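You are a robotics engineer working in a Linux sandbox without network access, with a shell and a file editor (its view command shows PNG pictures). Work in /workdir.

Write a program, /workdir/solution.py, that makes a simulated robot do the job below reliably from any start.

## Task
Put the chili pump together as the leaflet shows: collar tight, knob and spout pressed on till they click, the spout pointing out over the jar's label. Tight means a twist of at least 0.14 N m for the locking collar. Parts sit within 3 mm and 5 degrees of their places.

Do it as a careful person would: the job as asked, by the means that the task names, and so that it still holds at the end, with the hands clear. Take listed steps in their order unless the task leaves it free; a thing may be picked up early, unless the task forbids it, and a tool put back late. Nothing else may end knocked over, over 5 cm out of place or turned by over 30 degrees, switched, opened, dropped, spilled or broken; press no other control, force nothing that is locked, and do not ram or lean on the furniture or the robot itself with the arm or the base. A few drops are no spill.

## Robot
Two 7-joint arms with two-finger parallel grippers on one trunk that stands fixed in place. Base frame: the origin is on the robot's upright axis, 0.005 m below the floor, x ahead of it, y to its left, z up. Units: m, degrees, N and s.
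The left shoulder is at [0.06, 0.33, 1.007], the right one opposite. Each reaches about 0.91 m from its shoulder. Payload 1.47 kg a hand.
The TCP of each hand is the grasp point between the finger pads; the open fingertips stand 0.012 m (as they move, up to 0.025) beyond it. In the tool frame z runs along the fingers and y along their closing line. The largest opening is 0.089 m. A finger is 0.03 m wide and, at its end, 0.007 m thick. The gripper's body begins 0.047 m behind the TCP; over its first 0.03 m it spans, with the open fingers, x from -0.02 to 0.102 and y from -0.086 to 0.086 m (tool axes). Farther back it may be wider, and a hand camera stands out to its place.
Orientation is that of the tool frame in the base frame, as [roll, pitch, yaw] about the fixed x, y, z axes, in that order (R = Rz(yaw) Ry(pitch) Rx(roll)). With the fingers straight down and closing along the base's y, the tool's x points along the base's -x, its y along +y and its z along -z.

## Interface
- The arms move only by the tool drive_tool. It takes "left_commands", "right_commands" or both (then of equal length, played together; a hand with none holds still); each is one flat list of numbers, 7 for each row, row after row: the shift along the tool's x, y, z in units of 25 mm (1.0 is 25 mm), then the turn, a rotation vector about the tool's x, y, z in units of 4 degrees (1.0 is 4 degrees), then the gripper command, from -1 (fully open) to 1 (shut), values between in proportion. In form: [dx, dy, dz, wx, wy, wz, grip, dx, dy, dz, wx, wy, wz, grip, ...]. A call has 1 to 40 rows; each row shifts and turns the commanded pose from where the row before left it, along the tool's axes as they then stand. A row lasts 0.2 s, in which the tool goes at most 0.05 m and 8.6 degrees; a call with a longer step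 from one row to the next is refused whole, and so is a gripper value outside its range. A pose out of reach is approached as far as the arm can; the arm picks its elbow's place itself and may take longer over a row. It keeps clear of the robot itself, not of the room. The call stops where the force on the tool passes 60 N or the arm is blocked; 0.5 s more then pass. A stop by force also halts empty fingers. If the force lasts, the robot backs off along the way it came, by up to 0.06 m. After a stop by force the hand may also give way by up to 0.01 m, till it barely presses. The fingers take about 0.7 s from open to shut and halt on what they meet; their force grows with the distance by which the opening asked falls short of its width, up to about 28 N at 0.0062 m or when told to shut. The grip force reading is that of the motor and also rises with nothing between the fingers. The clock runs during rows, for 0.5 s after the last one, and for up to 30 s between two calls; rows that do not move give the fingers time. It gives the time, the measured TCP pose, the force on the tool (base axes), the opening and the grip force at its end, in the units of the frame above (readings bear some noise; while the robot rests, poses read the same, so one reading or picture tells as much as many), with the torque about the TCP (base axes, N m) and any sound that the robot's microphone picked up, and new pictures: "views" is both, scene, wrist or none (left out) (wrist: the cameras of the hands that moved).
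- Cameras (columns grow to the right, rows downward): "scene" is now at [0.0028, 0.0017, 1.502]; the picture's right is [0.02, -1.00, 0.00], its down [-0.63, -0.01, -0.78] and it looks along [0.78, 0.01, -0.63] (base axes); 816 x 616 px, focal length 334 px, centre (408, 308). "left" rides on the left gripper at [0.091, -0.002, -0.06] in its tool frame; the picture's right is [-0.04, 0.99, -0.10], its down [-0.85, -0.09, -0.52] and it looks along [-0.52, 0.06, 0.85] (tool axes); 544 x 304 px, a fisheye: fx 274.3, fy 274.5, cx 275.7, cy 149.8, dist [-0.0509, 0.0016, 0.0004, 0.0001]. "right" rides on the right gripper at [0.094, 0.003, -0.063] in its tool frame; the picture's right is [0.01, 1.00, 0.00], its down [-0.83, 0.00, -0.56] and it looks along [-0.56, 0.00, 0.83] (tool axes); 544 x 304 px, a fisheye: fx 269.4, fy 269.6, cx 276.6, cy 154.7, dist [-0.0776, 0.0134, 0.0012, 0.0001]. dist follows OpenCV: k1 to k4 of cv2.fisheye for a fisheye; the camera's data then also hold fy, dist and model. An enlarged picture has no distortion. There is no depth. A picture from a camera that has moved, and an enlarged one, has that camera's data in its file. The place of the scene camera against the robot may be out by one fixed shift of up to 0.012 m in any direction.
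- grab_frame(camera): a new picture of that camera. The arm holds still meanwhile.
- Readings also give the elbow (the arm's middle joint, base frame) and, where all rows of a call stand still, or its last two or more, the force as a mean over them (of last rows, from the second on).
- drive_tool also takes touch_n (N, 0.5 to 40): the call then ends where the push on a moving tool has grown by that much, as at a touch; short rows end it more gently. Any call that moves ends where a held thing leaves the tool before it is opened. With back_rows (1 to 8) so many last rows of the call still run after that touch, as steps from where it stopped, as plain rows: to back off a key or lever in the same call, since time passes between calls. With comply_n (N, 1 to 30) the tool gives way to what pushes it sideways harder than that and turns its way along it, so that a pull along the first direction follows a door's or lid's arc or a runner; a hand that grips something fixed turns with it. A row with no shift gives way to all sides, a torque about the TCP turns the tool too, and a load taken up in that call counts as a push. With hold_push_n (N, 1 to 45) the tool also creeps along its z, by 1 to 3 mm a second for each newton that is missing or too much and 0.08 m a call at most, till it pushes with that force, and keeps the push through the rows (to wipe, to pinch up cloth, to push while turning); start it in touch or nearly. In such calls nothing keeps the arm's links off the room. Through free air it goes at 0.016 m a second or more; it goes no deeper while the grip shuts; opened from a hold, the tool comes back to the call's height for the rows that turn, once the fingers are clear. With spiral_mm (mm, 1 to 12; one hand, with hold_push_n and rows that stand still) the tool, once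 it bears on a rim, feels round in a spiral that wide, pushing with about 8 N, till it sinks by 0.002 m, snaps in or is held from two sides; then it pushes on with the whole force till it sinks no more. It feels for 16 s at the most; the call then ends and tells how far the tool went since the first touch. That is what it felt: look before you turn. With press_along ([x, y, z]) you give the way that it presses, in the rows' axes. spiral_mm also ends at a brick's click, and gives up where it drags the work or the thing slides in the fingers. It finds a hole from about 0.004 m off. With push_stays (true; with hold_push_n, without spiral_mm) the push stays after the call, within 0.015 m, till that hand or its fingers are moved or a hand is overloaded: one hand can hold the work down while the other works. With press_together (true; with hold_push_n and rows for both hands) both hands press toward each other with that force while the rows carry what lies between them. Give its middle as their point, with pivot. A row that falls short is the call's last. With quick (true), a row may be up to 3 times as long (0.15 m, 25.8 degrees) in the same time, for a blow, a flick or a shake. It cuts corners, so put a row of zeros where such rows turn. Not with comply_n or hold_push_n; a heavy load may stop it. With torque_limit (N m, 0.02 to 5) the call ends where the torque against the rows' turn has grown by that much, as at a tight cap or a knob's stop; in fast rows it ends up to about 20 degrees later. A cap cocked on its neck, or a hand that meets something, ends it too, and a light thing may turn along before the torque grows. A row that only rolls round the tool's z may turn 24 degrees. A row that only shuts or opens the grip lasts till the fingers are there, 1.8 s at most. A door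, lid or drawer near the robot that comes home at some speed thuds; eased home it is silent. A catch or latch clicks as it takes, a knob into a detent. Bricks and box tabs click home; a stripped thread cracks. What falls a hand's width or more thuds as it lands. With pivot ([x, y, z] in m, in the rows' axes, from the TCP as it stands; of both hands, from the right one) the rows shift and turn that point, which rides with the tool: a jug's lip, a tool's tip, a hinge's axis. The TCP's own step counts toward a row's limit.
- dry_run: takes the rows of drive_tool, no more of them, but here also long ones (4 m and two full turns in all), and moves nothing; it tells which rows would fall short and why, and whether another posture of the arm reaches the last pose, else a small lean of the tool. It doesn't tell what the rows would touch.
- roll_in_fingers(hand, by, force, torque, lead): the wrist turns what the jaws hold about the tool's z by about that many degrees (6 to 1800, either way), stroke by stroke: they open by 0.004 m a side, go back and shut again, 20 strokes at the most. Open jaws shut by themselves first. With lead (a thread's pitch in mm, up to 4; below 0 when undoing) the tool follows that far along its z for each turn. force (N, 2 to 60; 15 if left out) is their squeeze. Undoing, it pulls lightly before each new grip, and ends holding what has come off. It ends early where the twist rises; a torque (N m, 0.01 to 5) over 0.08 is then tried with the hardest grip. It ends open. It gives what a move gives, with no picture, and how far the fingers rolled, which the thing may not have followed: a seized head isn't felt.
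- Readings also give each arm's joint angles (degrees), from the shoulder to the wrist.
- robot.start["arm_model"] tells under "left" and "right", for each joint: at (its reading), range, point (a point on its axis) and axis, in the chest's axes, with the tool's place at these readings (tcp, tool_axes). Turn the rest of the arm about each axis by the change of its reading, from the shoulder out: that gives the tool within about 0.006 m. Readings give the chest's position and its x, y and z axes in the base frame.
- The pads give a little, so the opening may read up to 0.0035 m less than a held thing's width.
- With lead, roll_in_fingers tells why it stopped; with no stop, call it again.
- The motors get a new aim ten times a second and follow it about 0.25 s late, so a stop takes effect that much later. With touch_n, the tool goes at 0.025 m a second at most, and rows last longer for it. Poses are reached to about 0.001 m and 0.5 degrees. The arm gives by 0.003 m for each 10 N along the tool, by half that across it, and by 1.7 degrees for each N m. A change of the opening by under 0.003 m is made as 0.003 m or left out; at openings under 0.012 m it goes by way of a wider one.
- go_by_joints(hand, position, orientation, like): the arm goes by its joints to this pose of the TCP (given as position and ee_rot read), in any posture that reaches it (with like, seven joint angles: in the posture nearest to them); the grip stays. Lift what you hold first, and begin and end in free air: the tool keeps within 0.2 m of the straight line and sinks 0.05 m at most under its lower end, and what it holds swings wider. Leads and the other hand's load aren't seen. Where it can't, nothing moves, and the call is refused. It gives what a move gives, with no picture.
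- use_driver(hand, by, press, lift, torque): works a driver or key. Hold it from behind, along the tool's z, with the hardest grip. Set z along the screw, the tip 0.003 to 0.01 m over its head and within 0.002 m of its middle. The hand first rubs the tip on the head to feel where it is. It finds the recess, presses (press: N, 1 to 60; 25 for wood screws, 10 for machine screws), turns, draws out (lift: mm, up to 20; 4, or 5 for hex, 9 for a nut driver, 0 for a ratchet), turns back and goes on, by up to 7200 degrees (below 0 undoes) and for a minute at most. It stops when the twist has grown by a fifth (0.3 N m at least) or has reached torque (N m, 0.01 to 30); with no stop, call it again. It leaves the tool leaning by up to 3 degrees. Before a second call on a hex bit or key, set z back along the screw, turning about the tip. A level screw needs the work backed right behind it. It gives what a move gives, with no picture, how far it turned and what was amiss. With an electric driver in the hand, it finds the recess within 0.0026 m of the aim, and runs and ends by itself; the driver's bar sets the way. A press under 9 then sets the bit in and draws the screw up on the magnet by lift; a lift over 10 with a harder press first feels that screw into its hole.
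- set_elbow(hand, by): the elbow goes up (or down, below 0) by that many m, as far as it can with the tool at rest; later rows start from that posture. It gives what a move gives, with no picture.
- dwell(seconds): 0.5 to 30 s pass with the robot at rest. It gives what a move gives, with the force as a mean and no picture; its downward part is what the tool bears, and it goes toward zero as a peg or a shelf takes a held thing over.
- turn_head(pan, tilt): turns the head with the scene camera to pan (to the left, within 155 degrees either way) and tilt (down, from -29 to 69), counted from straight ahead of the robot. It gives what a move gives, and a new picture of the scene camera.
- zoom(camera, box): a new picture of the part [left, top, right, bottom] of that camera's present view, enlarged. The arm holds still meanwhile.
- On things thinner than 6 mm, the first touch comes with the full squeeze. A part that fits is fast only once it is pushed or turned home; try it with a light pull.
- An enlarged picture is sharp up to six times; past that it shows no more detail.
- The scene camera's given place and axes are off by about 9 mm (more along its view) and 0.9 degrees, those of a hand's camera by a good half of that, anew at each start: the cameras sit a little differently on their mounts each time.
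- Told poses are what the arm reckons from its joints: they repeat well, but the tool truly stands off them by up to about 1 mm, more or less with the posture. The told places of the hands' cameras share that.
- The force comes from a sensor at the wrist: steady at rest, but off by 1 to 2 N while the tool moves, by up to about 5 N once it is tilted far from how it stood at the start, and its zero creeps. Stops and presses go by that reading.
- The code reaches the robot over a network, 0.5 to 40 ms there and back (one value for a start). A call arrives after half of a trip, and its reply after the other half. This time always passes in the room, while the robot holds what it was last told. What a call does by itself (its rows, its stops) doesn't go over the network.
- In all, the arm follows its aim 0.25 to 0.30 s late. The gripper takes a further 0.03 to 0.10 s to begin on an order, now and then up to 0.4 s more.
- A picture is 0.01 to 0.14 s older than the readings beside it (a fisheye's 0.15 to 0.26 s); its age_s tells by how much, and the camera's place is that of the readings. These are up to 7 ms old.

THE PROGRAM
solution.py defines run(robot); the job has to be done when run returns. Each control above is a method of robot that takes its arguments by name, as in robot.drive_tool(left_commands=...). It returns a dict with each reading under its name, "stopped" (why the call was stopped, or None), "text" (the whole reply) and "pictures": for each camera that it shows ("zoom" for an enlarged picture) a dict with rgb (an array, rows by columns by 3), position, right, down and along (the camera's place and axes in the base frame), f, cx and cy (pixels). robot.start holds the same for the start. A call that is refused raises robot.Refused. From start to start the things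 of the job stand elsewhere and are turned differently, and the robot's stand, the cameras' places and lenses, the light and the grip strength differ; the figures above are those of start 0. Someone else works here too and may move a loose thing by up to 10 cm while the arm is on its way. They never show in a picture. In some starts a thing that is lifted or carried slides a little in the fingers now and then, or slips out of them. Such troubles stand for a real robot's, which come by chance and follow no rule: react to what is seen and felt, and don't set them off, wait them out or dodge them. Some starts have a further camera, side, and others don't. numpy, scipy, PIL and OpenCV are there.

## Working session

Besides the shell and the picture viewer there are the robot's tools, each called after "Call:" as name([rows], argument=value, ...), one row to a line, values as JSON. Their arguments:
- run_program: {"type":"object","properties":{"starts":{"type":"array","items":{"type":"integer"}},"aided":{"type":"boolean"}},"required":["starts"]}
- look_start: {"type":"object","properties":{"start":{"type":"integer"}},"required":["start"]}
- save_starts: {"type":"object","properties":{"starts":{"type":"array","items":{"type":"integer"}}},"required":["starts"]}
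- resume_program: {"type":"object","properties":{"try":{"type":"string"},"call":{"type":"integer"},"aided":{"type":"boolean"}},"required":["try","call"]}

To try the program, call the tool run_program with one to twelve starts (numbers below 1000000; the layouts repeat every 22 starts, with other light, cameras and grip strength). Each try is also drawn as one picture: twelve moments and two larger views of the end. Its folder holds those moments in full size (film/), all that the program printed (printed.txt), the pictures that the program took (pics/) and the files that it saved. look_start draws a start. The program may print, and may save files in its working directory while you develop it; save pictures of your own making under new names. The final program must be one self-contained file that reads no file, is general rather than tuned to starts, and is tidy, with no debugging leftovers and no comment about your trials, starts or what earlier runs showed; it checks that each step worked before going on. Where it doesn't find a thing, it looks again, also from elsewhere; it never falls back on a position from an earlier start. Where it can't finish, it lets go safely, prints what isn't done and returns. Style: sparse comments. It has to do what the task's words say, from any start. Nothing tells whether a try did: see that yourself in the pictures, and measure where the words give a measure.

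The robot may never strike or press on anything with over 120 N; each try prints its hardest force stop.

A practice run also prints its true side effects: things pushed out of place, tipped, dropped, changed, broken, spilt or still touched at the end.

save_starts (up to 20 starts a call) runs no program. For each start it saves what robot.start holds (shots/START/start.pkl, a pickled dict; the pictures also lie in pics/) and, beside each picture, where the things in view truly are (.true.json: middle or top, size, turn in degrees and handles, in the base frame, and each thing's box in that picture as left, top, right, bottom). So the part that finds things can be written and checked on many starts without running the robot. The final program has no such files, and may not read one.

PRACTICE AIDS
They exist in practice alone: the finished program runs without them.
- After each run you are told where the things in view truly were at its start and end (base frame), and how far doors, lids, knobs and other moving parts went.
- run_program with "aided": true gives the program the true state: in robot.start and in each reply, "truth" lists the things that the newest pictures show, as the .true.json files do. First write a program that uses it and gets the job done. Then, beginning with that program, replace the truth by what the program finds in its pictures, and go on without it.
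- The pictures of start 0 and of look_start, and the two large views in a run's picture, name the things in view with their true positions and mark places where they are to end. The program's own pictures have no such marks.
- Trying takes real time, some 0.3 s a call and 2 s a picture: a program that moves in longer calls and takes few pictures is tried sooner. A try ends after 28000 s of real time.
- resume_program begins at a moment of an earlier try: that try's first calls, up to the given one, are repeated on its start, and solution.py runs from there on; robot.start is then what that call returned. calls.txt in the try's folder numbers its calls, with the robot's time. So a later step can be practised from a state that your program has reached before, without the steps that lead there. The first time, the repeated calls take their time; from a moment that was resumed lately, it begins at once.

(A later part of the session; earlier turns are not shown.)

```bash
cd /workdir; cat src/b_shapes.py src/c_fit.py; cat dev/z1.py dev/tail.py
```

```text
# Each part's frame has z up as assembled. The label, the nipple and the spout lie toward -y.
JAR_HEIGHT = 0.125
LIP, PLATE_UNDER, PLATE_TOP, BARREL_TOP = 0.103, 0.109, 0.112, 0.162
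BARREL_Y, NIPPLE_Y = 0.025, -0.035
NIPPLE_FOOT, NIPPLE_TOP = 0.117, 0.130
BOARD_HALF, BOARD_TOP = (0.125, 0.09), 0.010
BOARD_PEGS = ((0.0175, 0.028, 0.020, 0.045), (0.0058, 0.026, 0.095, 0.050), (0.005, 0.034, 0.095, -0.015))
ORDER = ('body', 'plunger', 'collar', 'knob', 'spout')
ROUND = ('plunger', 'collar', 'knob')
ON_ITS_SIDE = [turn('y', 99), turn('y', -99)]  # how the spout lies
# The body's place is given against the jar, the others' against the body.
SEATS = {'body': shift(z=JAR_HEIGHT - PLATE_UNDER), 'plunger': shift(0, BARREL_Y, 0.113),
         'collar': shift(0, BARREL_Y, 0.149), 'knob': shift(0, BARREL_Y, 0.200), 'spout': shift(0, NIPPLE_Y, NIPPLE_FOOT)}
# How far above its place a part begins to enter.
ENTRY = {'body': PLATE_UNDER, 'plunger': 0.050, 'collar': 0.063, 'knob': 0.012, 'spout': 0.013}
SPOUT_PATH = np.array([(0, y, z) for y, z in [
    (0, 24), (0, 44.3), (-1.1, 49.3), (-4.1, 53.3), (-8.5, 55.8), (-13.5, 56.2),
    (-53.4, 51.1), (-57.1, 50), (-60.1, 47.9), (-62.4, 45), (-63.7, 41.5), (-66, 30)]]) / 1000


def jar_shape():
    shape = Shape(0.003).block((-0.048, 0.048), (-0.068, 0.068), (0, 0.003))
    shape.rectangle(0.0498, 0.0698, 0.1245, corner=0.006).rectangle(0.0479, 0.0679, 0.1245, corner=0.006)
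    shape.rectangle(0.05, 0.07, 0.0005, corner=0.006)
    for s in (-1, 1):
        shape.block((s * 0.0498, s * 0.0479), (-0.067, 0.067), (0, 0.1245))
        shape.block((-0.047, 0.047), (s * 0.0698, s * 0.0679), (0, 0.1245))
        for t in (-1, 1):
            shape.rod((s * 0.045, t * 0.065, 0.003), (s * 0.045, t * 0.065, 0.122), 0.005)
    return shape.trimmed(0.007)


def body_shape():
    shape = Shape(0.004).block((-0.0277, 0.0277), (-0.0517, 0.0477), (0, 0.0137))
    shape.rectangle(0.0277, 0.0497, 0.0005, -0.002).rectangle(0.0277, 0.0497, 0.0137, -0.002)
    shape.rod((0, BARREL_Y, 0.014), (0, BARREL_Y, LIP), 0.016).rod((0, NIPPLE_Y, 0.014), (0, NIPPLE_Y, LIP), 0.007)
    shape.block((-0.046, 0.046), (-0.066, 0.066), (LIP, PLATE_UNDER))
    shape.block((-0.0517, 0.0517), (-0.0717, 0.0717), (PLATE_UNDER + 0.0003, PLATE_TOP - 0.0003))
    shape.rectangle(0.0517, 0.0717, PLATE_UNDER + 0.0003).rectangle(0.0517, 0.0717, PLATE_TOP - 0.0003)
    shape.spacing = 0.002
    shape.drum(0.016, PLATE_TOP, BARREL_TOP, 0, BARREL_Y).ring(0.0128, BARREL_TOP, 0, BARREL_Y)
    shape.spacing = 0.0015
    shape.drum(0.011, PLATE_TOP, NIPPLE_FOOT, 0, NIPPLE_Y)
    shape.rod((0, NIPPLE_Y, NIPPLE_FOOT), (0, NIPPLE_Y, NIPPLE_TOP - 0.001), 0.006)
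    return shape.ring(0.006, NIPPLE_FOOT, 0, NIPPLE_Y).ring(0.0057, NIPPLE_TOP, 0, NIPPLE_Y).trimmed(0.003)


def plunger_shape():
    shape = Shape(0.002).drum(0.012, 0.0005, 0.010).drum(0.012, 0.042, 0.045)
    shape.rod((0, 0, 0.010), (0, 0, 0.042), 0.0085, False)
    return shape.rod((0, 0, 0.045), (0, 0, 0.099), 0.004).ring(0.0036, 0.0996)


def collar_shape():
    return Shape(0.002).drum(0.022, 0, 0.019).ring(0.0046, 0.019).ring(0.017, 0)


def knob_shape():
    return Shape(0.002).drum(0.018, 0, 0.0175).rod((0, 0, 0.0175), (0, 0, 0.022), 0.011, False).ring(0.005, 0)


def spout_shape():
    shape = Shape(0.002).drum(0.011, 0, 0.020).ring(0.0077, 0).rod((0, 0, 0.02), (0, 0, 0.024), 0.006, False)
    for a, b in zip(SPOUT_PATH, SPOUT_PATH[1:]):
        shape.rod(a, b, 0.00495)
    return shape


def board_shape():
    shape = Shape(0.006).block((-0.1245, 0.1245), (-0.0895, 0.0895), (0, BOARD_TOP - 0.0003))
    shape.rectangle(0.1245, 0.0895, BOARD_TOP - 0.001, corner=0.006).rectangle(0.1245, 0.0895, 0, corner=0.006)
    shape.spacing = 0.003
    for radius, top, x, y in BOARD_PEGS:
        shape.drum(radius, BOARD_TOP, top, x, y)
    return shape.trimmed(0.007)


def leaflet_shape():
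    shape = Shape(0.008).block((-0.21, 0.21), (0.002, 0.19), (0, 0.002))
    sheet = shift(z=0.002) @ turn('x', 60)
    shape.solid(sheet @ shift(0, 0.151, -0.002), (0.21, 0.151, 0.002))
    for x, top in ((-0.21, 0.302), (-0.105, 0.27), (0, 0.27), (0.105, 0.27), (0.21, 0.302)):
        shape.line(*apply(sheet, [(x, 0, 0), (x, top, 0)]))
    for y in (0, 0.302):
        shape.line(*apply(sheet, [(-0.21, y, 0), (0.21, y, 0)]))
    return shape.line((0.21, 0, 0.002), (0.21, 0.19, 0.002)).line((-0.21, 0.19, 0.002), (0.21, 0.19, 0.002))


def fingertip(width):
    """How far the fingertips stand beyond the TCP: they swing on links as they close."""
    return np.sqrt(0.055 ** 2 - (width / 2 - 0.009) ** 2) - 0.030


def finger_outline(width):
    shape, tip = Shape(0.0011), fingertip(width)
    for s in (-1, 1):
        pad, plate, back = s * width / 2, s * (width / 2 + 0.00691), s * (width / 2 + 0.01391)
        shape.block((-0.014, 0.015), (pad + s * 0.0003, plate), (tip - 0.044, tip - 0.0015))
        shape.line((-0.01434, pad, tip - 0.036), (-0.01434, pad, tip - 0.006))
        shape.line((-0.011, pad, tip - 0.00036), (0.011, pad, tip - 0.00036))
        shape.line((0.01607, plate, tip - 0.014), (0.01607, plate, tip - 0.004))
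        shape.line((0.015, pad + s * 0.0025, tip - 0.0003), (0.015, pad + s * 0.006, tip - 0.0003))
        shape.line((0.008, back, tip - 0.028), (0.008, back, tip - 0.012))
        shape.line((0.007, pad + s * 0.010, tip - 0.0092), (0.007, pad + s * 0.0135, tip - 0.0092))
    return shape


SHAPES = {'jar': jar_shape(), 'body': body_shape(), 'plunger': plunger_shape(), 'collar': collar_shape(),
          'knob': knob_shape(), 'spout': spout_shape(), 'board': board_shape(), 'leaflet': leaflet_shape()}
SHAPES['pump'] = SHAPES['jar'].joined(SHAPES['body'], SEATS['body'])


# ---------------------------------------------------------------- fitting shapes to pictures

class View:
    """A picture without distortion. The camera's pose is reckoned from where it is told to be, and may be refined."""

    def __init__(self, picture, told, camera):
        self.rgb = np.ascontiguousarray(picture['rgb'])
        self.f = picture['f']
        self.centre = np.array([picture['cx'], picture['cy']]) - 0.5
        self.size = np.array(self.rgb.shape[1::-1])
        self.told, self.camera = told, camera
        self.screens = []  # the robot's own parts that may be in the way
        self.marks = []  # things whose place is known for sure
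        self.blurs = {}

    @property
    def pose(self):
        return self.told @ self.camera.pose

    @property
    def eye(self):
        return self.pose[:3, 3]

    def blurred(self, sigma):
        if sigma not in self.blurs:
            self.blurs[sigma] = cv2.GaussianBlur(np.sqrt(self.rgb.astype(np.float32) + 10) * 22, (0, 0), sigma)
        return self.blurs[sigma]

    def project(self, points):
        p = (np.asarray(points) - self.eye) @ self.pose[:3, :3]
        depth = np.maximum(p[..., 2], 1e-4)
        return p[..., :2] / depth[..., None] * self.f + self.centre, depth

    def rays(self, pixels):
        flat = (np.asarray(pixels) - self.centre) / self.f
        return np.concatenate([flat, np.ones_like(flat[..., :1])], -1) @ self.pose[:3, :3].T

    def on_level(self, pixels, z):
        rays = self.rays(pixels)
        return self.eye + rays * ((z - self.eye[2]) / np.minimum(rays[..., 2], -1e-3))[..., None]

    def holds(self, pixels, margin=3):
        return ((pixels > margin) & (pixels < self.size - 1 - margin)).all(-1)

    def sample(self, image, pixels):
        count = pixels.size // 2
        maps = np.resize(pixels.astype(np.float32), (count // 256 + 1, 256, 2))
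        got = cv2.remap(image, maps, None, cv2.INTER_LINEAR, borderMode=cv2.BORDER_REPLICATE)
        return got.reshape(-1, *image.shape[2:])[:count].reshape(pixels.shape[:-1] + image.shape[2:])

    def visible(self, points, things):
        points = points[self.holds(self.project(points)[0])]
        for thing in [*things, *self.screens]:
            points = points[~thing.hides(points, self.eye, -0.0002)]
        return points

    def trace(self, thing, others=()):
        """The thing's visible edge points: their numbers, places, pixels, picture normals and depths."""
        eye = apply(inv(thing.pose), self.eye)
        local = thing.shape.outline(eye)
        points = thing.point(local)
        pixels, depth = self.project(points)
        along = self.project(points + 1e-4 * thing.shape.edges[:, 3:6] @ thing.pose[:3, :3].T)[0] - pixels
        keep = np.flatnonzero(self.holds(pixels) & (norm(along) > 0.25e-4 * self.f / depth))
        keep = keep[~thing.shape.hides(local[keep], eye, -0.0003)]
        for other in [*others, *self.screens]:
            if other.name != thing.name and len(keep):
                keep = keep[~other.hides(points[keep], self.eye, -0.0002)]
        return keep, points[keep], pixels[keep], unit(along[keep])[:, ::-1] * [1, -1], depth[keep]

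    def edges_near(self, pixels, normals, reach):
        """The four strongest edges that cross each normal within reach: offsets (pixels) and strengths."""
        step = 1 if reach < 16 else 2 if reach < 48 else 4
        ticks = np.arange(-int(reach / step) - 3, int(reach / step) + 4) * step
        along = normals[:, None, None, ::-1] * [1, -1] * (np.arange(-2, 3) * 1.5 * step)[:, None, None]
        grid = pixels[:, None, None] + along + normals[:, None, None] * ticks[:, None]
        strip = self.sample(self.blurred(0.7 * step), grid)
        across = norm(strip[:, :, 2:].mean(1) - strip[:, :, :-2].mean(1))
        askew = norm(strip[:, 3:, 1:-1].mean(1) - strip[:, :2, 1:-1].mean(1)) / 2.25
        left, mid, right = across[:, :-2], across[:, 1:-1], across[:, 2:]
        strength = mid ** 2 / (mid ** 2 + 8 ** 2) * (1 + mid / (mid + 60)) / 1.5
        strength *= (mid > left) & (mid >= right) & (mid > 3)
        strength *= np.exp(-(askew[:, 1:-1] / (0.45 * mid + 0.5)) ** 2)
        place = ticks[2:-2] + step * 0.5 * (right - left) / np.maximum(2 * mid - left - right, 1e-6)
        best = np.argsort(-strength, axis=1)[:, :4]
        strength = np.take_along_axis(strength, best, 1)
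        return np.take_along_axis(place, best, 1) * (strength > 0), strength

    def support(self, thing, others=()):
        """How many edge points of the thing should show, and how many of them do."""
        _, _, pixels, normals, depth = self.trace(thing, others)
        if not len(pixels):
            return np.zeros(2)
        tolerance = 0.8 + 0.0004 * self.f / np.median(depth)
        place, strength = self.edges_near(pixels, normals, tolerance + 2)
        return np.array([len(pixels), np.minimum((strength * (np.abs(place) < tolerance)).max(1) / 0.35, 1).sum()])


def agreement(thing, views, others=()):
    expected, met = sum(view.support(thing, others) for view in views)
    return met / (expected + 8)


def fit(things, views, reaches=(0.008, 0.004, 0.002, 0.001), others=()):
    """Moves things and cameras, as far as their doubts allow, till the outlines lie on the pictures' edges."""
    free = list(things) + list({id(view.camera): view.camera for view in views}.values())
    column = {id(item): 6 * k for k, item in enumerate(free)}
    priors = [item.pose for item in free]
    stiffness = block_diag(*[item.stiffness() for item in free])
    for reach in reaches:
        rows = []
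        for view, thing in [(view, thing) for view in views for thing in [*things, *view.marks]]:
            _, points, pixels, normals, depth = view.trace(thing, [*things, *others])
            if len(points) < 6:
                continue
            scale = view.f / np.median(depth)
            place, strength = view.edges_near(pixels, normals, reach * scale + 1.5)
            slant = ((pixels - view.centre) * normals).sum(1) / view.f
            slope = np.c_[normals, -slant] @ view.pose[:3, :3].T * (view.f / depth)[:, None]
            jacobian = np.zeros((len(points), 6 * len(free)))
            for item, at, axes in ((thing, thing.at, np.eye(3)), (view.camera, view.eye, -view.told[:3, :3])):
                if id(item) in column:
                    k = column[id(item)]
                    jacobian[:, k:k + 6] = np.c_[slope @ axes, np.cross(points - at, slope) @ axes]
            rows.append((jacobian, place, strength, np.full(len(points), scale)))
        if not rows:
            return
        jacobian, place, strength, scale = (np.concatenate(part) for part in zip(*rows))
        drift = np.concatenate([offset(item.pose, prior) for item, prior in zip(free, priors)])
        step = np.zeros_like(drift)
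        for share in (0.7, 0.7, 0.5, 0.5, 0.35, 0.35, 0.25, 0.25):
            width = (reach * scale + 1.5) * share
            likely = strength * np.exp(-0.5 * ((place - (jacobian @ step)[:, None]) / width[:, None]) ** 2)
            total = likely.sum(1)
            target = (likely * place).sum(1) / (total + 1e-9)
            weight = total / (total + 0.25) / (2 * width) ** 2
            step = np.linalg.solve(jacobian.T @ (jacobian * weight[:, None]) + stiffness,
                                   jacobian.T @ (weight * target) - stiffness @ drift)
        for k, item in enumerate(free):
            item.pose = nudged(item.pose, step[6 * k:6 * k + 6])
def run(robot):
    j = Job.__new__(Job); rig = j.rig = Rig.__new__(Rig); rig.robot, rig.state, rig.clicked = robot, dict(robot.start), False
    class A: name = 'left'
    arm = A(); rig.grips = {arm: 1.0}
    def say(tag, r):
        F, M, p = rig.reading(arm, 'force'), rig.reading(arm, 'torque'), rig.reading(arm, 'position')
        print(tag, p, F, 'contact', (p[:2] + np.array([-0.0245 * F[0] - M[1], M[0] - 0.0245 * F[1]]) / F[2]).round(4), r, rig.clicked)
    T = rig.tool(arm)
    rig.move(arm, shift(z=0.006) @ T); rig.move(arm, shift(0.0115, 0, 0.006) @ T); rig.creep(arm, shift(0.0115, 0, -0.006) @ T, 4)
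    for f in (20, 28, 32, 34, 36, 38, 39, 40, 41, 42, 43, 44, 45):
        say(f, rig.push(arm, f, np.zeros((8, 6))))
    for k in range(3):
        T = rig.tool(arm); say('plain', rig.rows(arm, [np.r_[-0.001 * T[2, :3], 0, 0, 0]] * 2 + [np.zeros(6)] * 3))
_run = run
def run(robot):
    try: _run(robot)
    except Exception as e:
        _log(_tb.format_exc()); print('CRASH', repr(e)[:80])
```

```bash
cd /workdir; cat src/g_plan.py; cat dev/s.sh dev/v.sh dev/sub.py
```

```text
# ---------------------------------------------------------------- choosing grasps and ways

SPARE = 0.012  # the fingers open this much wider than a part
STANDOFF, LIFT = 0.06, 0.035


class Grasps:
    """Tool poses in a part's frame, with the width that each grips and a cost."""

    def __init__(self, rows):
        self.poses, self.widths, self.costs = (np.array(column) for column in zip(*rows))

    def __getitem__(self, kept):
        return Grasps(zip(self.poses[kept], self.widths[kept], self.costs[kept]))

    def cheapest(self, cost, count):
        """So many of the cheapest grasps for each direction of the hand."""
        directions = np.unique(self.poses[:, :3, :3].round(3) + 0, axis=0, return_inverse=True)[1].ravel()
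        order = np.argsort(cost)[:max(1, np.isfinite(cost).sum())]
        return self[np.concatenate([order[directions[order] == k][:count] for k in np.unique(directions)])]

    def free(self):
        return Grasps(zip(self.poses, self.widths, 0 * self.costs))


def pinches(handle, width, half_length, depths, azimuths, extra=lambda azimuth: 0):
    """The ways to pinch a cylinder that lies along the handle's z."""
    line = np.outer(np.linspace(-half_length, half_length, 15), UP)
    for tilt, aside, depth in itertools.product(range(-140, 141, 10), (-0.008, -0.004, 0, 0.004, 0.008), depths):
        pad = turn('y', tilt) @ DOWN @ shift(aside, 0, depth)
        x, _, z = apply(inv(pad), line).T
        covered = np.mean((np.abs(x) < 0.0135) & (z < -0.001) & (z > -0.04))
        cost = 3 * (1 - covered) ** 2 + 15 * abs(aside) + 0.3 * (1 - depth / max(depths))
        for azimuth in azimuths:
            yield handle @ turn('z', azimuth) @ pad @ shift(z=-fingertip(width)), width, cost + extra(azimuth)


def opened(width):
    return gripper(round((width + SPARE) * 1000))


@functools.lru_cache(None)
def grasps_of(name):
    shallow = (0.003, 0.0055, 0.008)
    if name == 'body':  # it swings in the fingers unless they close along its long side
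        rows = pinches(shift(0, BARREL_Y, 0.143), 0.032, 0.019, (0.012, 0.02), range(0, 360, 20),
                       lambda azimuth: 7 * abs(np.sin(np.radians(azimuth))))
    elif name == 'spout':
        tube = pose(rotation(swing(UP, SPOUT_PATH[6] - SPOUT_PATH[5])), SPOUT_PATH[5:7].mean(0))
        rows = [*pinches(shift(z=0.012), 0.022, 0.008, (0.001, *shallow), np.add.outer((0, 180), (-30, -15, 0, 15, 30, 90)).ravel()),
                *pinches(tube, 0.010, 0.012, (0.003,), (-9, 9, 171, 189), lambda azimuth: 3)]
    else:
        height, width, half_length, depths = {'plunger': (0.088, 0.008, 0.012, (0.004, 0.008, 0.014)),
                                              'collar': (0.011, 0.044, 0.008, shallow),
                                              'knob': (0.011, 0.036, 0.007, shallow)}[name]
        rows = pinches(shift(z=height), width, half_length, depths, [0])
    return Grasps([row for row in rows if SHAPES[name].distance(apply(row[0], opened(row[1]).points)).min() > 0.003])


def twins(name, T):
    """The poses that look the same as this one."""
    if name not in ROUND:
        return T[None]
    start = heading(T[2]) if abs(T[2, 2]) < 0.9 else 0
    return T @ spins(start + np.arange(0, 360, 15))


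class Options:
    """Tool poses and costs: a row for each pose of a part, a column for each grasp. The costs are hopeful till checked."""

    def __init__(self, tools, cost, widths):
        self.tools, self.cost, self.widths = tools, cost, widths
        self.checked = np.zeros(cost.shape, bool)

    def joined(self, other):
        return Options(np.vstack([self.tools, other.tools]), np.vstack([self.cost, other.cost]), self.widths)


class Choice:
    def __init__(self, cost=np.inf, arm=None, tools=(), width=None, slack=0):
        self.cost, self.arm, self.tools, self.width, self.slack = cost, arm, tools, width, slack


def best_of(choices, complaint):
    best = min(choices, key=lambda choice: choice.cost)
    if not best.arm:
        raise Trouble(complaint)
    return best


class Planner:
    def __init__(self, world, arms):
        self.world, self.arms, self.chance = world, arms, np.random.default_rng(0)
        self.tried = []  # tool poses already used on this part: a second try is better made another way

    def options(self, arm, name, poses, grasps, rise=LIFT, extra=0, slack=0):
        """Grasps of a part in several poses, with room to rise from there. Slack uses up the margins."""
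        tools = poses[:, None] @ grasps.poses
        cost = np.where(tools[..., 2, 2] < -0.25 + 0.15 * slack, grasps.costs + np.reshape(extra, (-1, 1)), np.inf)
        for move, ease, weight in ((lambda T: T, 0, 0.6), (lambda T: shift(z=rise) @ T, 0.2, 0.4), (backed, 0.4, 0.01)):
            left = np.isfinite(cost)
            cost[left] += weight * arm.strain(move(tools[left]), ease + 0.5 * slack)
        cost[left] += np.where(self.world.forearm_clear(arm, tools[left], self.world.tall(name)), 0, np.inf)
        for tool in self.tried:
            cost[left] += (norm(tools[left][:, :3] - tool[:3]).max(1) < 0.35) * (norm(tools[left][:, :3, 3] - tool[:3, 3]) < 0.015)
        for width in np.unique(grasps.widths):
            left = np.isfinite(cost) & (grasps.widths == width)
            free = self.world.hand_clearance(closing(tools[left], width), opened(width).corners, self.world.besides(name))
            cost[left] += np.where(free > 0.001 - 0.004 * slack, np.maximum(1 - free / 0.004, 0) ** 2, np.inf)
        return Options(tools, cost, grasps.widths)

    def tightness(self, name, tool, width, slack=0):
        """A cost for how close the opened hand comes to things on its way in."""
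        way = np.array([backed(tool, distance) for distance in (0, 0.012, 0.03, STANDOFF)])
        free = self.world.hand_clearance(way, opened(width).points, self.world.besides(name))
        if free.min() < 0.001 - 0.004 * slack:
            return np.inf
        return 1.5 * max(1 - free[1:].min() / 0.01, 0) ** 2 + 2 * max(1 - free[0] / 0.0025, 0)

    def choose(self, arm, name, *stages, slack=0):
        """The grasp that is cheapest over all the stages, with its tool pose in each. Only the leaders are checked."""
        for _ in range(300):
            totals = sum(stage.cost.min(0) for stage in stages)
            leaders = [column for column in np.argsort(totals)[:6] if np.isfinite(totals[column])]
            cells = [(stage, (stage.cost[:, column].argmin(), column)) for column in leaders for stage in stages]
            if not leaders:
                break
            if all(stage.checked[cell] for stage, cell in cells[:len(stages)]):
                tools = [stage.tools[cell] for stage, cell in cells[:len(stages)]]
                return Choice(totals[leaders[0]], arm, tools, stages[0].widths[leaders[0]], slack)
            for stage, cell in cells:
                if not stage.checked[cell]:
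                    stage.cost[cell] += self.tightness(name, stage.tools[cell], stage.widths[cell[1]], slack)
                    stage.checked[cell] = True
        return Choice()

    def at_pump(self, arm, name, grasps, slack=0):
        return self.options(arm, name, twins(name, self.world.seat(name)), grasps, self.world.rise(name), 0, slack)

    def settled(self, name, options):
        """The options' costs, after a check of them all."""
        for width in np.unique(options.widths):
            left = np.isfinite(options.cost) & (options.widths == width)
            free = [self.world.hand_clearance(some, opened(width).points, self.world.besides(name))
                    for some in np.array_split(options.tools[left], 1 + left.sum() // 300)]
            options.cost[left] += np.where(np.concatenate(free) > 0.0015, 0, np.inf)
        return options.cost

    def stopovers(self, name):
        """Poses in which the part may be let go on the table, and what it costs to bring it from there to the pump."""
        shape, grasps = SHAPES[name], grasps_of(name)
        spots, crowding = self.world.handy_spots(name, self.arms)
        places = np.array([shift(*spot) @ spins(range(0, 360, 15)) for spot in spots])
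        if name == 'spout':  # stood on its tube a little past upright, it tips over to its other side
            stands = {side * 99: {side * 99: 0, side * 160: 2, side * 169: 3} for side in (1, -1)}
        elif name in ROUND and self.world.things[name].pose[2, 2] < 0.7:
            stands = {a: {a + tip: abs(a) / 30 + abs(tip) / 5 for tip in (0, -9, 9)} for a in (0, 90, -90)}
        else:
            stands = {0: {0: 0}}
        stances = np.array([resting(shape, turn('y', a)) for a in stands])
        low = np.array([apply(stances @ closing(grasp, width), opened(width).corners)[..., 2].min(1).max()
                        for grasp, width in zip(grasps.poses, grasps.widths)])
        useless = np.isinf(np.min([self.at_pump(arm, name, grasps).cost for arm in self.arms], axis=(0, 1)))
        grasps = grasps.cheapest(np.where(low > 0.002, grasps.costs + useless, np.inf), 2)
        poses = (places @ stances[:, None, None]).reshape(-1, 4, 4)
        looks = poses[:, :3, 2 * (name in ROUND):].reshape(len(poses), -1)
        alike = norm(looks[:, None] - looks) < 0.002
        releases = [(k, resting(shape, turn('y', a)), extra) for k, stand in enumerate(stands.values()) for a, extra in stand.items()]
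        stops = shift(z=0.003) @ np.array([places @ T for _, T, _ in releases]).reshape(-1, 4, 4)
        picks = [self.settled(name, self.options(arm, name, poses, grasps)) for arm in self.arms]
        drops = [self.options(arm, name, stops, grasps.free()).cost for arm in self.arms]
        ends = [self.settled(name, self.at_pump(arm, name, grasps.free())).min(0) for arm in self.arms]
        for _ in range(4):
            onward = np.min([pick + end for pick, end in zip(picks, ends)], axis=(0, 2))
            onward = np.where(alike, onward, np.inf).min(1).reshape(len(stands), *places.shape[:2])
            onward = np.minimum(onward + 2, (onward + np.roll(onward, 1, -1) + np.roll(onward, -1, -1)) / 3)
            costs = np.ravel([onward[k] + 1.5 + extra + (1 + extra) * crowding[:, None] for k, _, extra in releases])
            ends = [np.minimum(end, (drop + costs[:, None]).min(0)) for end, drop in zip(ends, drops)]
        return stops[np.isfinite(costs)], costs[np.isfinite(costs)]

    def route(self, name, holds, picks, slack=0):
        """The best way to the pump with one of these grasps or, if that is awkward, to a stopover."""
        ends = {arm: self.at_pump(arm, name, grasps, slack) for arm, grasps in holds.items()}
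        choices = [self.choose(arm, name, *picks[arm], ends[arm], slack=slack) for arm in holds]
        if min(choice.cost for choice in choices) > (9 if name == 'spout' else 4) + 4 * slack:
            poses, costs = self.stopovers(name)
            for arm, grasps in holds.items():
                stops = ends[arm].joined(self.options(arm, name, poses, grasps, LIFT, costs, slack))
                choices.append(self.choose(arm, name, *picks[arm], stops, slack=slack))
        return min(choices, key=lambda choice: choice.cost)

    def pick(self, name, slack=0):
        """How to take a part so that it can be brought on its way; if need be, with less margin."""
        self.world.rest_on_table(name)
        part, grasps, holds, picks = self.world.things[name], grasps_of(name), {}, {}
        for arm in self.arms:
            cost = self.options(arm, name, twins(name, part.pose), grasps, slack=slack).cost.min(0)
            if name == 'body':
                cost += arm.strain(lifted(part) @ grasps.poses, slack)
            kept = grasps.cheapest(cost, 8)
            holds[arm], picks[arm] = kept.free(), [self.options(arm, name, twins(name, part.pose), kept, slack=slack)]
        choice = self.route(name, holds, picks, slack)
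        return self.pick(name, slack + 0.5) if not choice.arm and slack < 1 else best_of([choice], f'no hand can take the {name}')

    def place(self, load):
        """The tool pose at which to set the held part down, and whether that is on the pump."""
        grasp = turn('z', -90 - heading(load.grasp[:3, 1])) @ load.grasp if load.name in ROUND else load.grasp
        choice = self.route(load.name, {load.arm: Grasps([(grasp, load.width, 0)])}, {load.arm: []}, 1)
        tool, = best_of([choice], f'the {load.name} cannot be brought to the pump').tools
        return tool, norm((tool @ inv(load.grasp) - self.world.seat(load.name))[:3, 3]) < 0.001

    def lay_aside(self, load):
        """The tool pose at which to lay the held part on a free spot nearby."""
        spots, _ = self.world.free_spots(load.name)
        spots = spots[np.argsort(norm(spots - self.world.things[load.name].at))[:60:6]]
        poses = np.array([shift(*spot) @ resting(SHAPES[load.name], spin @ tilt)
                          for spot in spots for tilt in rests(load.name, True) for spin in spins(range(0, 360, 20))])
        options = self.options(load.arm, load.name, poses, Grasps([(load.grasp, load.width, 0)]), slack=1)
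        return best_of([self.choose(load.arm, load.name, options, slack=1)], f'there is no room for the {load.name}').tools[0]

    def elbow_room(self, arm, angles, tools):
        """Postures to pass through first, so that the arm then follows the tools within its ranges and clear of the walls."""
        track = [arm.swings(angles).reshape(-1, 7)]
        for tool in tools[::2]:
            track.append(arm.follow(track[-1], tool))
        spines = arm.chain(np.vstack(track))[0].reshape(len(track), -1, 2, 6, 3)
        track = np.reshape(track, (len(track), -1, 2, 7))
        rooms, leeways = inside(self.world.walls, spines).min(-1) - ARM_RADIUS, arm.leeway(track)
        fine = (rooms > min(rooms[0, 0, 0] - 0.003, 0)) & (leeways > min(leeways[0, 0, 0] - 0.5, 1))
        possible = np.logical_and.accumulate(fine[0] & (leeways[0] >= min(leeways[0, 0, 0], 7))) & fine.all(0)
        possible &= np.abs(np.diff(track, axis=0)).max((0, 3)) < 15  # no whirl through a singular posture
        excesses = [norm(spines[-1, :, :, 2] - arm.posture(tools[-1])[0]) / 0.14, np.abs(track[-1, :, :, 2]) / 60, (15 - leeways[-1]) / 6]
        cost = (0.3 * np.arange(len(possible))[:, None] + (np.maximum(excesses, 0) ** 2).sum(0)
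                + (np.maximum(0.05 - rooms, 0) ** 2).mean(0) / 0.02 ** 2)
        steps, side = np.unravel_index(np.where(possible, cost, np.inf).argmin(), cost.shape)
        return track[0, 1:steps + 1, side] if possible.any() else None

    def routes(self, arm, a, b, laden):
        """Key coordinates from a to b, the best first. A load is carried low; an empty hand keeps well over things."""
        low, span = min(a[2], b[2]), norm((b - a)[:2])
        wanted = 0.04 if laden else max(min(max(a[2], b[2]), self.world.level + 0.3) - low, 0)
        share, spin, found = abs((b[2] > a[2]) - min(0.15 / (span + 1e-6), 0.5)), wrap(b[6] - a[6]), []
        for lap, lift, hop, pull, lean, sag in itertools.product((0, 1), (wanted, 0, 0.08, 0.13, 0.2, 0.28), (0, 0.035, 0.09),
                                                                 (0, 0.06, 0.13, 0.22), (1, 0), {False, laden}):
            keys = np.array([a, a, b, b])
            keys[2:, 6] = a[6] + spin - 360 * lap * np.sign(spin)
            outward = keys[1:3, :2] - arm.shoulder[:2]
            keys[1:3, :2] -= pull * unit(outward) * (norm(outward)[:, None] > 0.4)
            keys[1:3, 2] = np.maximum(keys[1:3, 2] + hop, low + lift)
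            keys[1:3, 3:6] *= lean
            keys = np.insert(keys, 2, keys[1] + share * (keys[2] - keys[1]), 0)
            keys[2, 2] = keys[1:4, 2].min() if sag else keys[2, 2]
            height = (keys[2, 2] if laden else keys[1:4, 2].min()) - low
            detour = (2 + 4 * laden) * pull + 0.36 * lap + 0.2 * (1 - lean) + 1.2 * abs(height - wanted)
            found.append((norm(np.diff(keys[:, :3], axis=0)).sum() + detour, keys))
        return [keys for _, keys in sorted(found, key=lambda route: route[0])]

    def way(self, arm, angles, start, goal, points, things, upright, laden):
        """Postures to begin with, and tool poses from start to goal that keep the points, which ride with the tool, clear."""
        world = self.world
        ends = world.hand_clearance(np.array([start, goal]), points, things) - 0.003
        routes = self.routes(arm, coordinates(start, upright), coordinates(goal, upright), laden)
        for care, keys in itertools.product((1, 0.4), routes):
            tools = traced(keys, upright)
            fine = np.isfinite(arm.strain(tools, 1)) & world.forearm_clear(arm, tools, things)
            first = fine.argmax()
            if first < 30 / care and fine[first:].all() and arm.posture(tools[first])[5] * arm.roll_sign * angles[6] > -120 ** 2:
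                some = tools[::3]
                wanted = np.min([end + 0.15 * care * norm(some[:, :3, 3] - T[:3, 3]) for end, T in zip(ends, (start, goal))], 0)
                if all((world.hand_clearance(some[k::4], points, things) > np.minimum(wanted[k::4], 0.022 * care)).all() for k in range(4)):
                    postures = self.elbow_room(arm, angles, tools)
                    if postures is not None:
                        return postures, tools
        raise NoWay('there is no clear way')

    def way_back(self, arm, angles, home, points, things):
        """Postures that lead a cornered arm, by its joints, back to where it rested."""
        world = self.world
        shares = np.linspace(0, 1, 3 * int(np.abs(home - angles).max() / 15) + 7)[:, None]
        for spread in np.linspace(0, 45, 400):
            track = angles + shares * (home - angles) + np.sin(np.pi * shares) * self.chance.normal(0, spread, 7)
            spines, _, tools = arm.chain(track)
            rooms = np.c_[world.hand_clearance(tools, points, things), inside(world.walls, spines).min(1) - ARM_RADIUS,
                          world.clearance(spines[:, 2:] - 0.05 * UP, things).min(1), arm.leeway(track) / 200, arm.room(tools),
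                          np.c_[spines[:, 4:, 0], tools[:, 0, 3]].min(1) - arm.shoulder[0] - 0.08]
            if (rooms > np.minimum(rooms[[0, -1]].min(0) - 0.002, 0.03)).all():
                return track[3::3]
        raise NoWay('there is no way back')


def backed(tools, distance=STANDOFF):
    return tools @ shift(z=-distance)


def closing(tools, width):
    """Where the opened hand would reach as far as the fingertips do once they are closed on the part."""
    return tools @ shift(z=fingertip(width) - fingertip(width + SPARE))


def lifted(part):
    """The part's pose when just picked up. The body is also stood upright, about its lowest point."""
    if part.name != 'body':
        return shift(z=LIFT) @ part.pose
    points = part.point(part.shape.points)
    low = points[points[:, 2] < points[:, 2].min() + 0.004].mean(0)
    T = shift(*low) @ pose(rotation(swing(part.pose[:3, 2], UP))) @ shift(*-low) @ part.pose
    return shift(z=LIFT + points[:, 2].min() - apply(T, part.shape.points)[:, 2].min()) @ T


def coordinates(tool, upright):
    """Place, lean and spin of a tool pose; upright is the tool's turn when there is neither lean nor spin."""
    R = tool[:3, :3] @ upright[:3, :3].T
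    lean = swing(UP, R[:, 2])
    return np.r_[tool[:3, 3], lean, heading(rotation(-lean) @ R[:, 0])]


def traced(keys, upright):
    """Tool poses along the key coordinates, about 5 mm or 1.5 degrees apart."""
    rows = [keys[0]]
    for a, b in zip(keys, keys[1:]):
        change = b - a
        steps = max(norm(change[:3]) / 0.005, (np.degrees(norm(change[3:6])) + abs(change[6])) / 1.5)
        rows += list(np.linspace(a, b, int(np.ceil(steps)) + 1)[1:])
    rows = np.array(rows)
    tools = spins(rows[:, 6]) @ upright
    tools[:, :3, :3], tools[:, :3, 3] = rotation(rows[:, 3:6]) @ tools[:, :3, :3], rows[:, :3]
    return tools
#!/bin/bash
# s.sh RUN : short summary of each start of that run
for d in $(ls -d /workdir/runs/$1_start* | sort -V); do echo "== $(basename $d) $(tail -1 $d/printed.txt) adv=$(grep -c 'advance ->' $d/log.txt) wall=$(grep -o 'WALL [0-9.]*' $d/log.txt | sort | head -1)"; grep -E "TROUBLE|leant|thud|crack|NOWAY|Error|by force" $d/log.txt | sed -E 's/\. ([lr]) .* w [0-9.]+/\1/; s/  +/ /g' | cut -c1-150 | awk '{k=$0; sub(/^ *[0-9.]+/,"",k); if(c[k]++<2) print}' | head -${2:-8}; done
#!/bin/bash
# v.sh RUN START FROM TO : log lines between two robot times, shortened
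awk -v a=$3 -v b=$4 '$1+0>=a && $1+0<=b' /workdir/runs/$1_start$2/log.txt | sed -E "s/ +/ /g; s/stopped in row//; s/\((left|right) hand\)//; s/np.float64//g; s/\('LIKE', array\(([^)]*)\), [^)]*\)/LIKE\1/; s/, /,/g; s/hold_push_n/hp/; s/'//g" | cut -c1-${5:-170}
import glob
def sub(f,a,b):
    f=glob.glob('/workdir/src/'+f+'*')[0] if '/' not in f else f
    s=open(f).read(); assert s.count(a)==1,(f,a,s.count(a)); open(f,'w').write(s.replace(a,b))
def redef(f,name,text):
    """replace the def of that name"""
    import ast
    f=glob.glob('/workdir/src/'+f+'*')[0]; s=open(f).read()
    n=[n for n in ast.walk(ast.parse(s)) if isinstance(n,ast.FunctionDef) and n.name==name]; assert len(n)==1,(name,len(n)); n=n[0]
    L=s.split('\n'); a=min([n.lineno]+[d.lineno for d in n.decorator_list])-1
    open(f,'w').write('\n'.join(L[:a]+(text.strip('\n').split('\n') if text else [])+L[n.end_lineno+(0 if text else 1):]))
```

```bash
cd /workdir; grep -n " press" runs/038_start100/log.txt | head; T=$(grep " press" runs/038_start100/log.txt | head -2 | tail -1 | awk '{print $1}'); echo $T; dev/v.sh 038 100 $T $(python -c "print($T+45)") 200 | head -40; ls runs | tail -8; cat runs/041*/printed.txt | cut -c1-170
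```

```text
291: 444.1   press 
309: 468.3   press 
327: 490.9   press 
345: 513.7   press 
363: 536.2   press 
381: 558.9   press 
399: 581.7   press 
417: 604.2   press 
435: 626.9   press 
453: 649.7   press 
468.3
 468.3 . l 7 [0.6912,0.1679,1.0502] [179.6,-7.5,-0.1] F [-0.3,0.5,-0.2] Mz -0.01 w 0.0
 468.3 advance -> (knob,False,array([0.0009,0.0011,0.4144,0. ])) 1.1s
 468.3 advance knob
 468.3 check -> body 0.87 [0.6716 0.1785 0.7632] lean 0.0@18 x@-116.8 err [ 0.6 -0.5 0.2] true yaw -117.0 tilt 0 d054 0.2s
 468.3 check -> knob 0.73 [0.6945 0.1663 0.9642] lean 2.3@63 x@-116.8 err [ 1.7 -0.3 0.1] true yaw 16.0 tilt 0 d055 0.2s
 468.3 press 
 470.3 . l 2 [0.6912,0.1679,1.0498] [179.6,-7.5,-0.1] F [-0.1,0.3,-0.3] Mz 0.0 w 0.0
 470.3 travel left [0.6915 0.1667 1.0359] lean 173.0@-0 x@0.0
 471.7 . l 4 [0.6913,0.1668,1.0362] [-179.9,-7.0,-0.1] F [-0.2,0.5,-0.2] Mz 0.0 w 0.0
 473.1 . l 3 [0.6913,0.167,1.0188] [-179.9,-7.0,-0.1] F [-0.2,0.4,0.2] Mz -0.01 w 0.0
 474.6 . l 7 {touch_n: 4} [0.6915,0.1668,1.0128] [-179.9,-7.0,-0.1] F [-0.2,0.3,0.5] Mz 0.0 w 0.0  5 : TOUCH
 475.7 . l 5 {touch_n: 4} [0.6916,0.1671,1.0128] [179.6,-7.0,0.4] F [-0.2,0.4,0.6] Mz -0.01 w 0.0  3 : TOUCH
 475.7 bear 
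 478.3 . l 10 {hp: 13} [0.691,0.167,1.0124] [179.5,-7.5,0.5] F [-2.3,1.1,12.8] Mz -0.01 w 0.0
 480.8 . l 10 {hp: 21} [0.6905,0.1666,1.0113] [179.8,-7.5,0.5] F [-4.0,1.6,21.8] Mz 0.0 w 0.0
 483.4 . l 10 {hp: 29} [0.6905,0.1668,1.0111] [179.7,-7.6,0.1] F [-4.1,1.2,28.6] Mz 0.02 w 0.0
 485.9 . l 10 {hp: 37} [0.6902,0.1669,1.0109] [179.5,-7.6,0.1] F [-4.5,0.8,37.4] Mz 0.02 w 0.0
 489.0 . l 10 {hp: 45} [0.6906,0.167,1.0127] [179.2,-7.6,0.7] F [-1.7,0.6,5.6] Mz -0.01 w 0.0  10 : the arm was blocked
 490.9 . l 7 [0.6908,0.1671,1.0496] [179.2,-7.5,0.7] F [-0.3,0.1,-0.1] Mz 0.0 w 0.0
 490.9 advance -> (knob,False,array([0.001 ,0.001 ,0.8194,0. ])) 1.1s
 490.9 advance knob
 490.9 check -> body 0.87 [0.6716 0.1784 0.7632] lean 0.0@-14 x@-116.8 err [ 0.6 -0.6 0.2] true yaw -117.0 tilt 0 d056 0.2s
 490.9 check -> knob 0.73 [0.6943 0.1665 0.9641] lean 0.0@-106 x@-116.8 err [ 1.3 -0.5 0.1] true yaw 16.0 tilt 0 d057 0.2s
 490.9 press 
 492.9 . l 2 [0.6908,0.167,1.0496] [179.2,-7.5,0.7] F [-0.2,0.3,0.0] Mz 0.0 w 0.0
 492.9 travel left [0.691 0.1666 1.036 ] lean 173.0@-0 x@0.0
 494.3 . l 4 [0.6913,0.1672,1.0363] [179.9,-6.9,-0.1] F [-0.2,0.3,-0.1] Mz -0.01 w 0.0
 495.8 . l 3 [0.691,0.166,1.0189] [179.9,-6.9,-0.1] F [-0.3,0.3,0.3] Mz 0.0 w 0.0
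 497.3 . l 7 {touch_n: 4} [0.6907,0.1667,1.0127] [179.9,-7.1,0.1] F [-0.1,0.4,0.8] Mz -0.01 w 0.0  5 : TOUCH
 498.5 . l 5 {touch_n: 4} [0.6908,0.1664,1.0127] [-180.0,-7.1,0.1] F [-0.2,0.4,0.6] Mz -0.01 w 0.0  3 : TOUCH
 498.5 bear 
 501.0 . l 10 {hp: 13} [0.6911,0.1662,1.0125] [-179.8,-7.5,0.0] F [-3.0,1.0,13.0] Mz 0.0 w 0.0
 503.6 . l 10 {hp: 21} [0.69,0.1662,1.0112] [-179.9,-8.0,0.0] F [-3.9,0.5,20.9] Mz -0.01 w 0.0
 506.1 . l 10 {hp: 29} [0.6899,0.1669,1.0111] [179.7,-7.7,0.4] F [-4.1,0.3,29.4] Mz 0.0 w 0.0
 508.7 . l 10 {hp: 37} [0.6899,0.1671,1.0109] [179.6,-7.6,0.5] F [-4.9,0.8,36.9] Mz 0.02 w 0.0
 511.7 . l 10 {hp: 45} [0.6905,0.1667,1.0126] [179.7,-7.8,0.1] F [-2.9,0.7,9.4] Mz 0.0 w 0.0  10 : the arm was blocked
038_start24
038_start30
038_start49
038_start52
039_start104
039_start106
040_start100
041_start100
20 [0.703  0.1676 1.0129] [-0.6  1.  19.7] contact [0.6941 0.1669] None False
28 [0.7038 0.1673 1.0128] [-3.   1.9 28.1] contact [0.6929 0.1664] None False
32 [0.7034 0.1678 1.0119] [-5.   2.2 31.7] contact [0.6931 0.1683] None True
34 [0.7034 0.1678 1.0118] [-3.4  2.1 34.7] contact [0.6928 0.1678] None True
36 [0.7034 0.1678 1.0118] [-3.4  2.1 35.6] contact [0.6923 0.168 ] None True
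38 [0.7033 0.1677 1.0118] [-4.2  2.3 37.9] contact [0.6931 0.1678] None True
39 [0.7033 0.1677 1.0118] [-4.4  2.4 38.9] contact [0.693  0.1682] None True
40 [0.7034 0.1677 1.0118] [-4.7  2.8 39.8] contact [0.6935 0.167 ] None True
41 [0.7035 0.1678 1.0118] [-4.9  2.7 41. ] contact [0.693  0.1681] None True
42 [0.7041 0.1677 1.0125] [-2.1  0.6  3.6] contact [0.7073 0.1636] stopped in row 8 (left hand): the arm was blocked; the commanded pose is now the measured one True
43 [0.7041 0.1676 1.012 ] [-14.2   4.1  41.4] contact [0.6946 0.1686] None True
44 [0.7044 0.1675 1.0121] [-14.9   4.5  44.7] contact [0.6947 0.1677] None True
45 [0.7047 0.1674 1.0122] [-15.1   4.6  45.5] contact [0.695  0.1673] None True
plain [0.7055 0.1675 1.0129] [-2.5  0.9  3.9] contact [0.7058 0.1644] stopped in row 5 (left hand): the arm was blocked; the commanded pose is now the measured one True
plain [0.7059 0.1674 1.0128] [-2.3  0.9  6.2] contact [0.6989 0.1687] None True
plain [0.7059 0.1674 1.0127] [-2.7  1.3  8.5] contact [0.696  0.1648] None True
```

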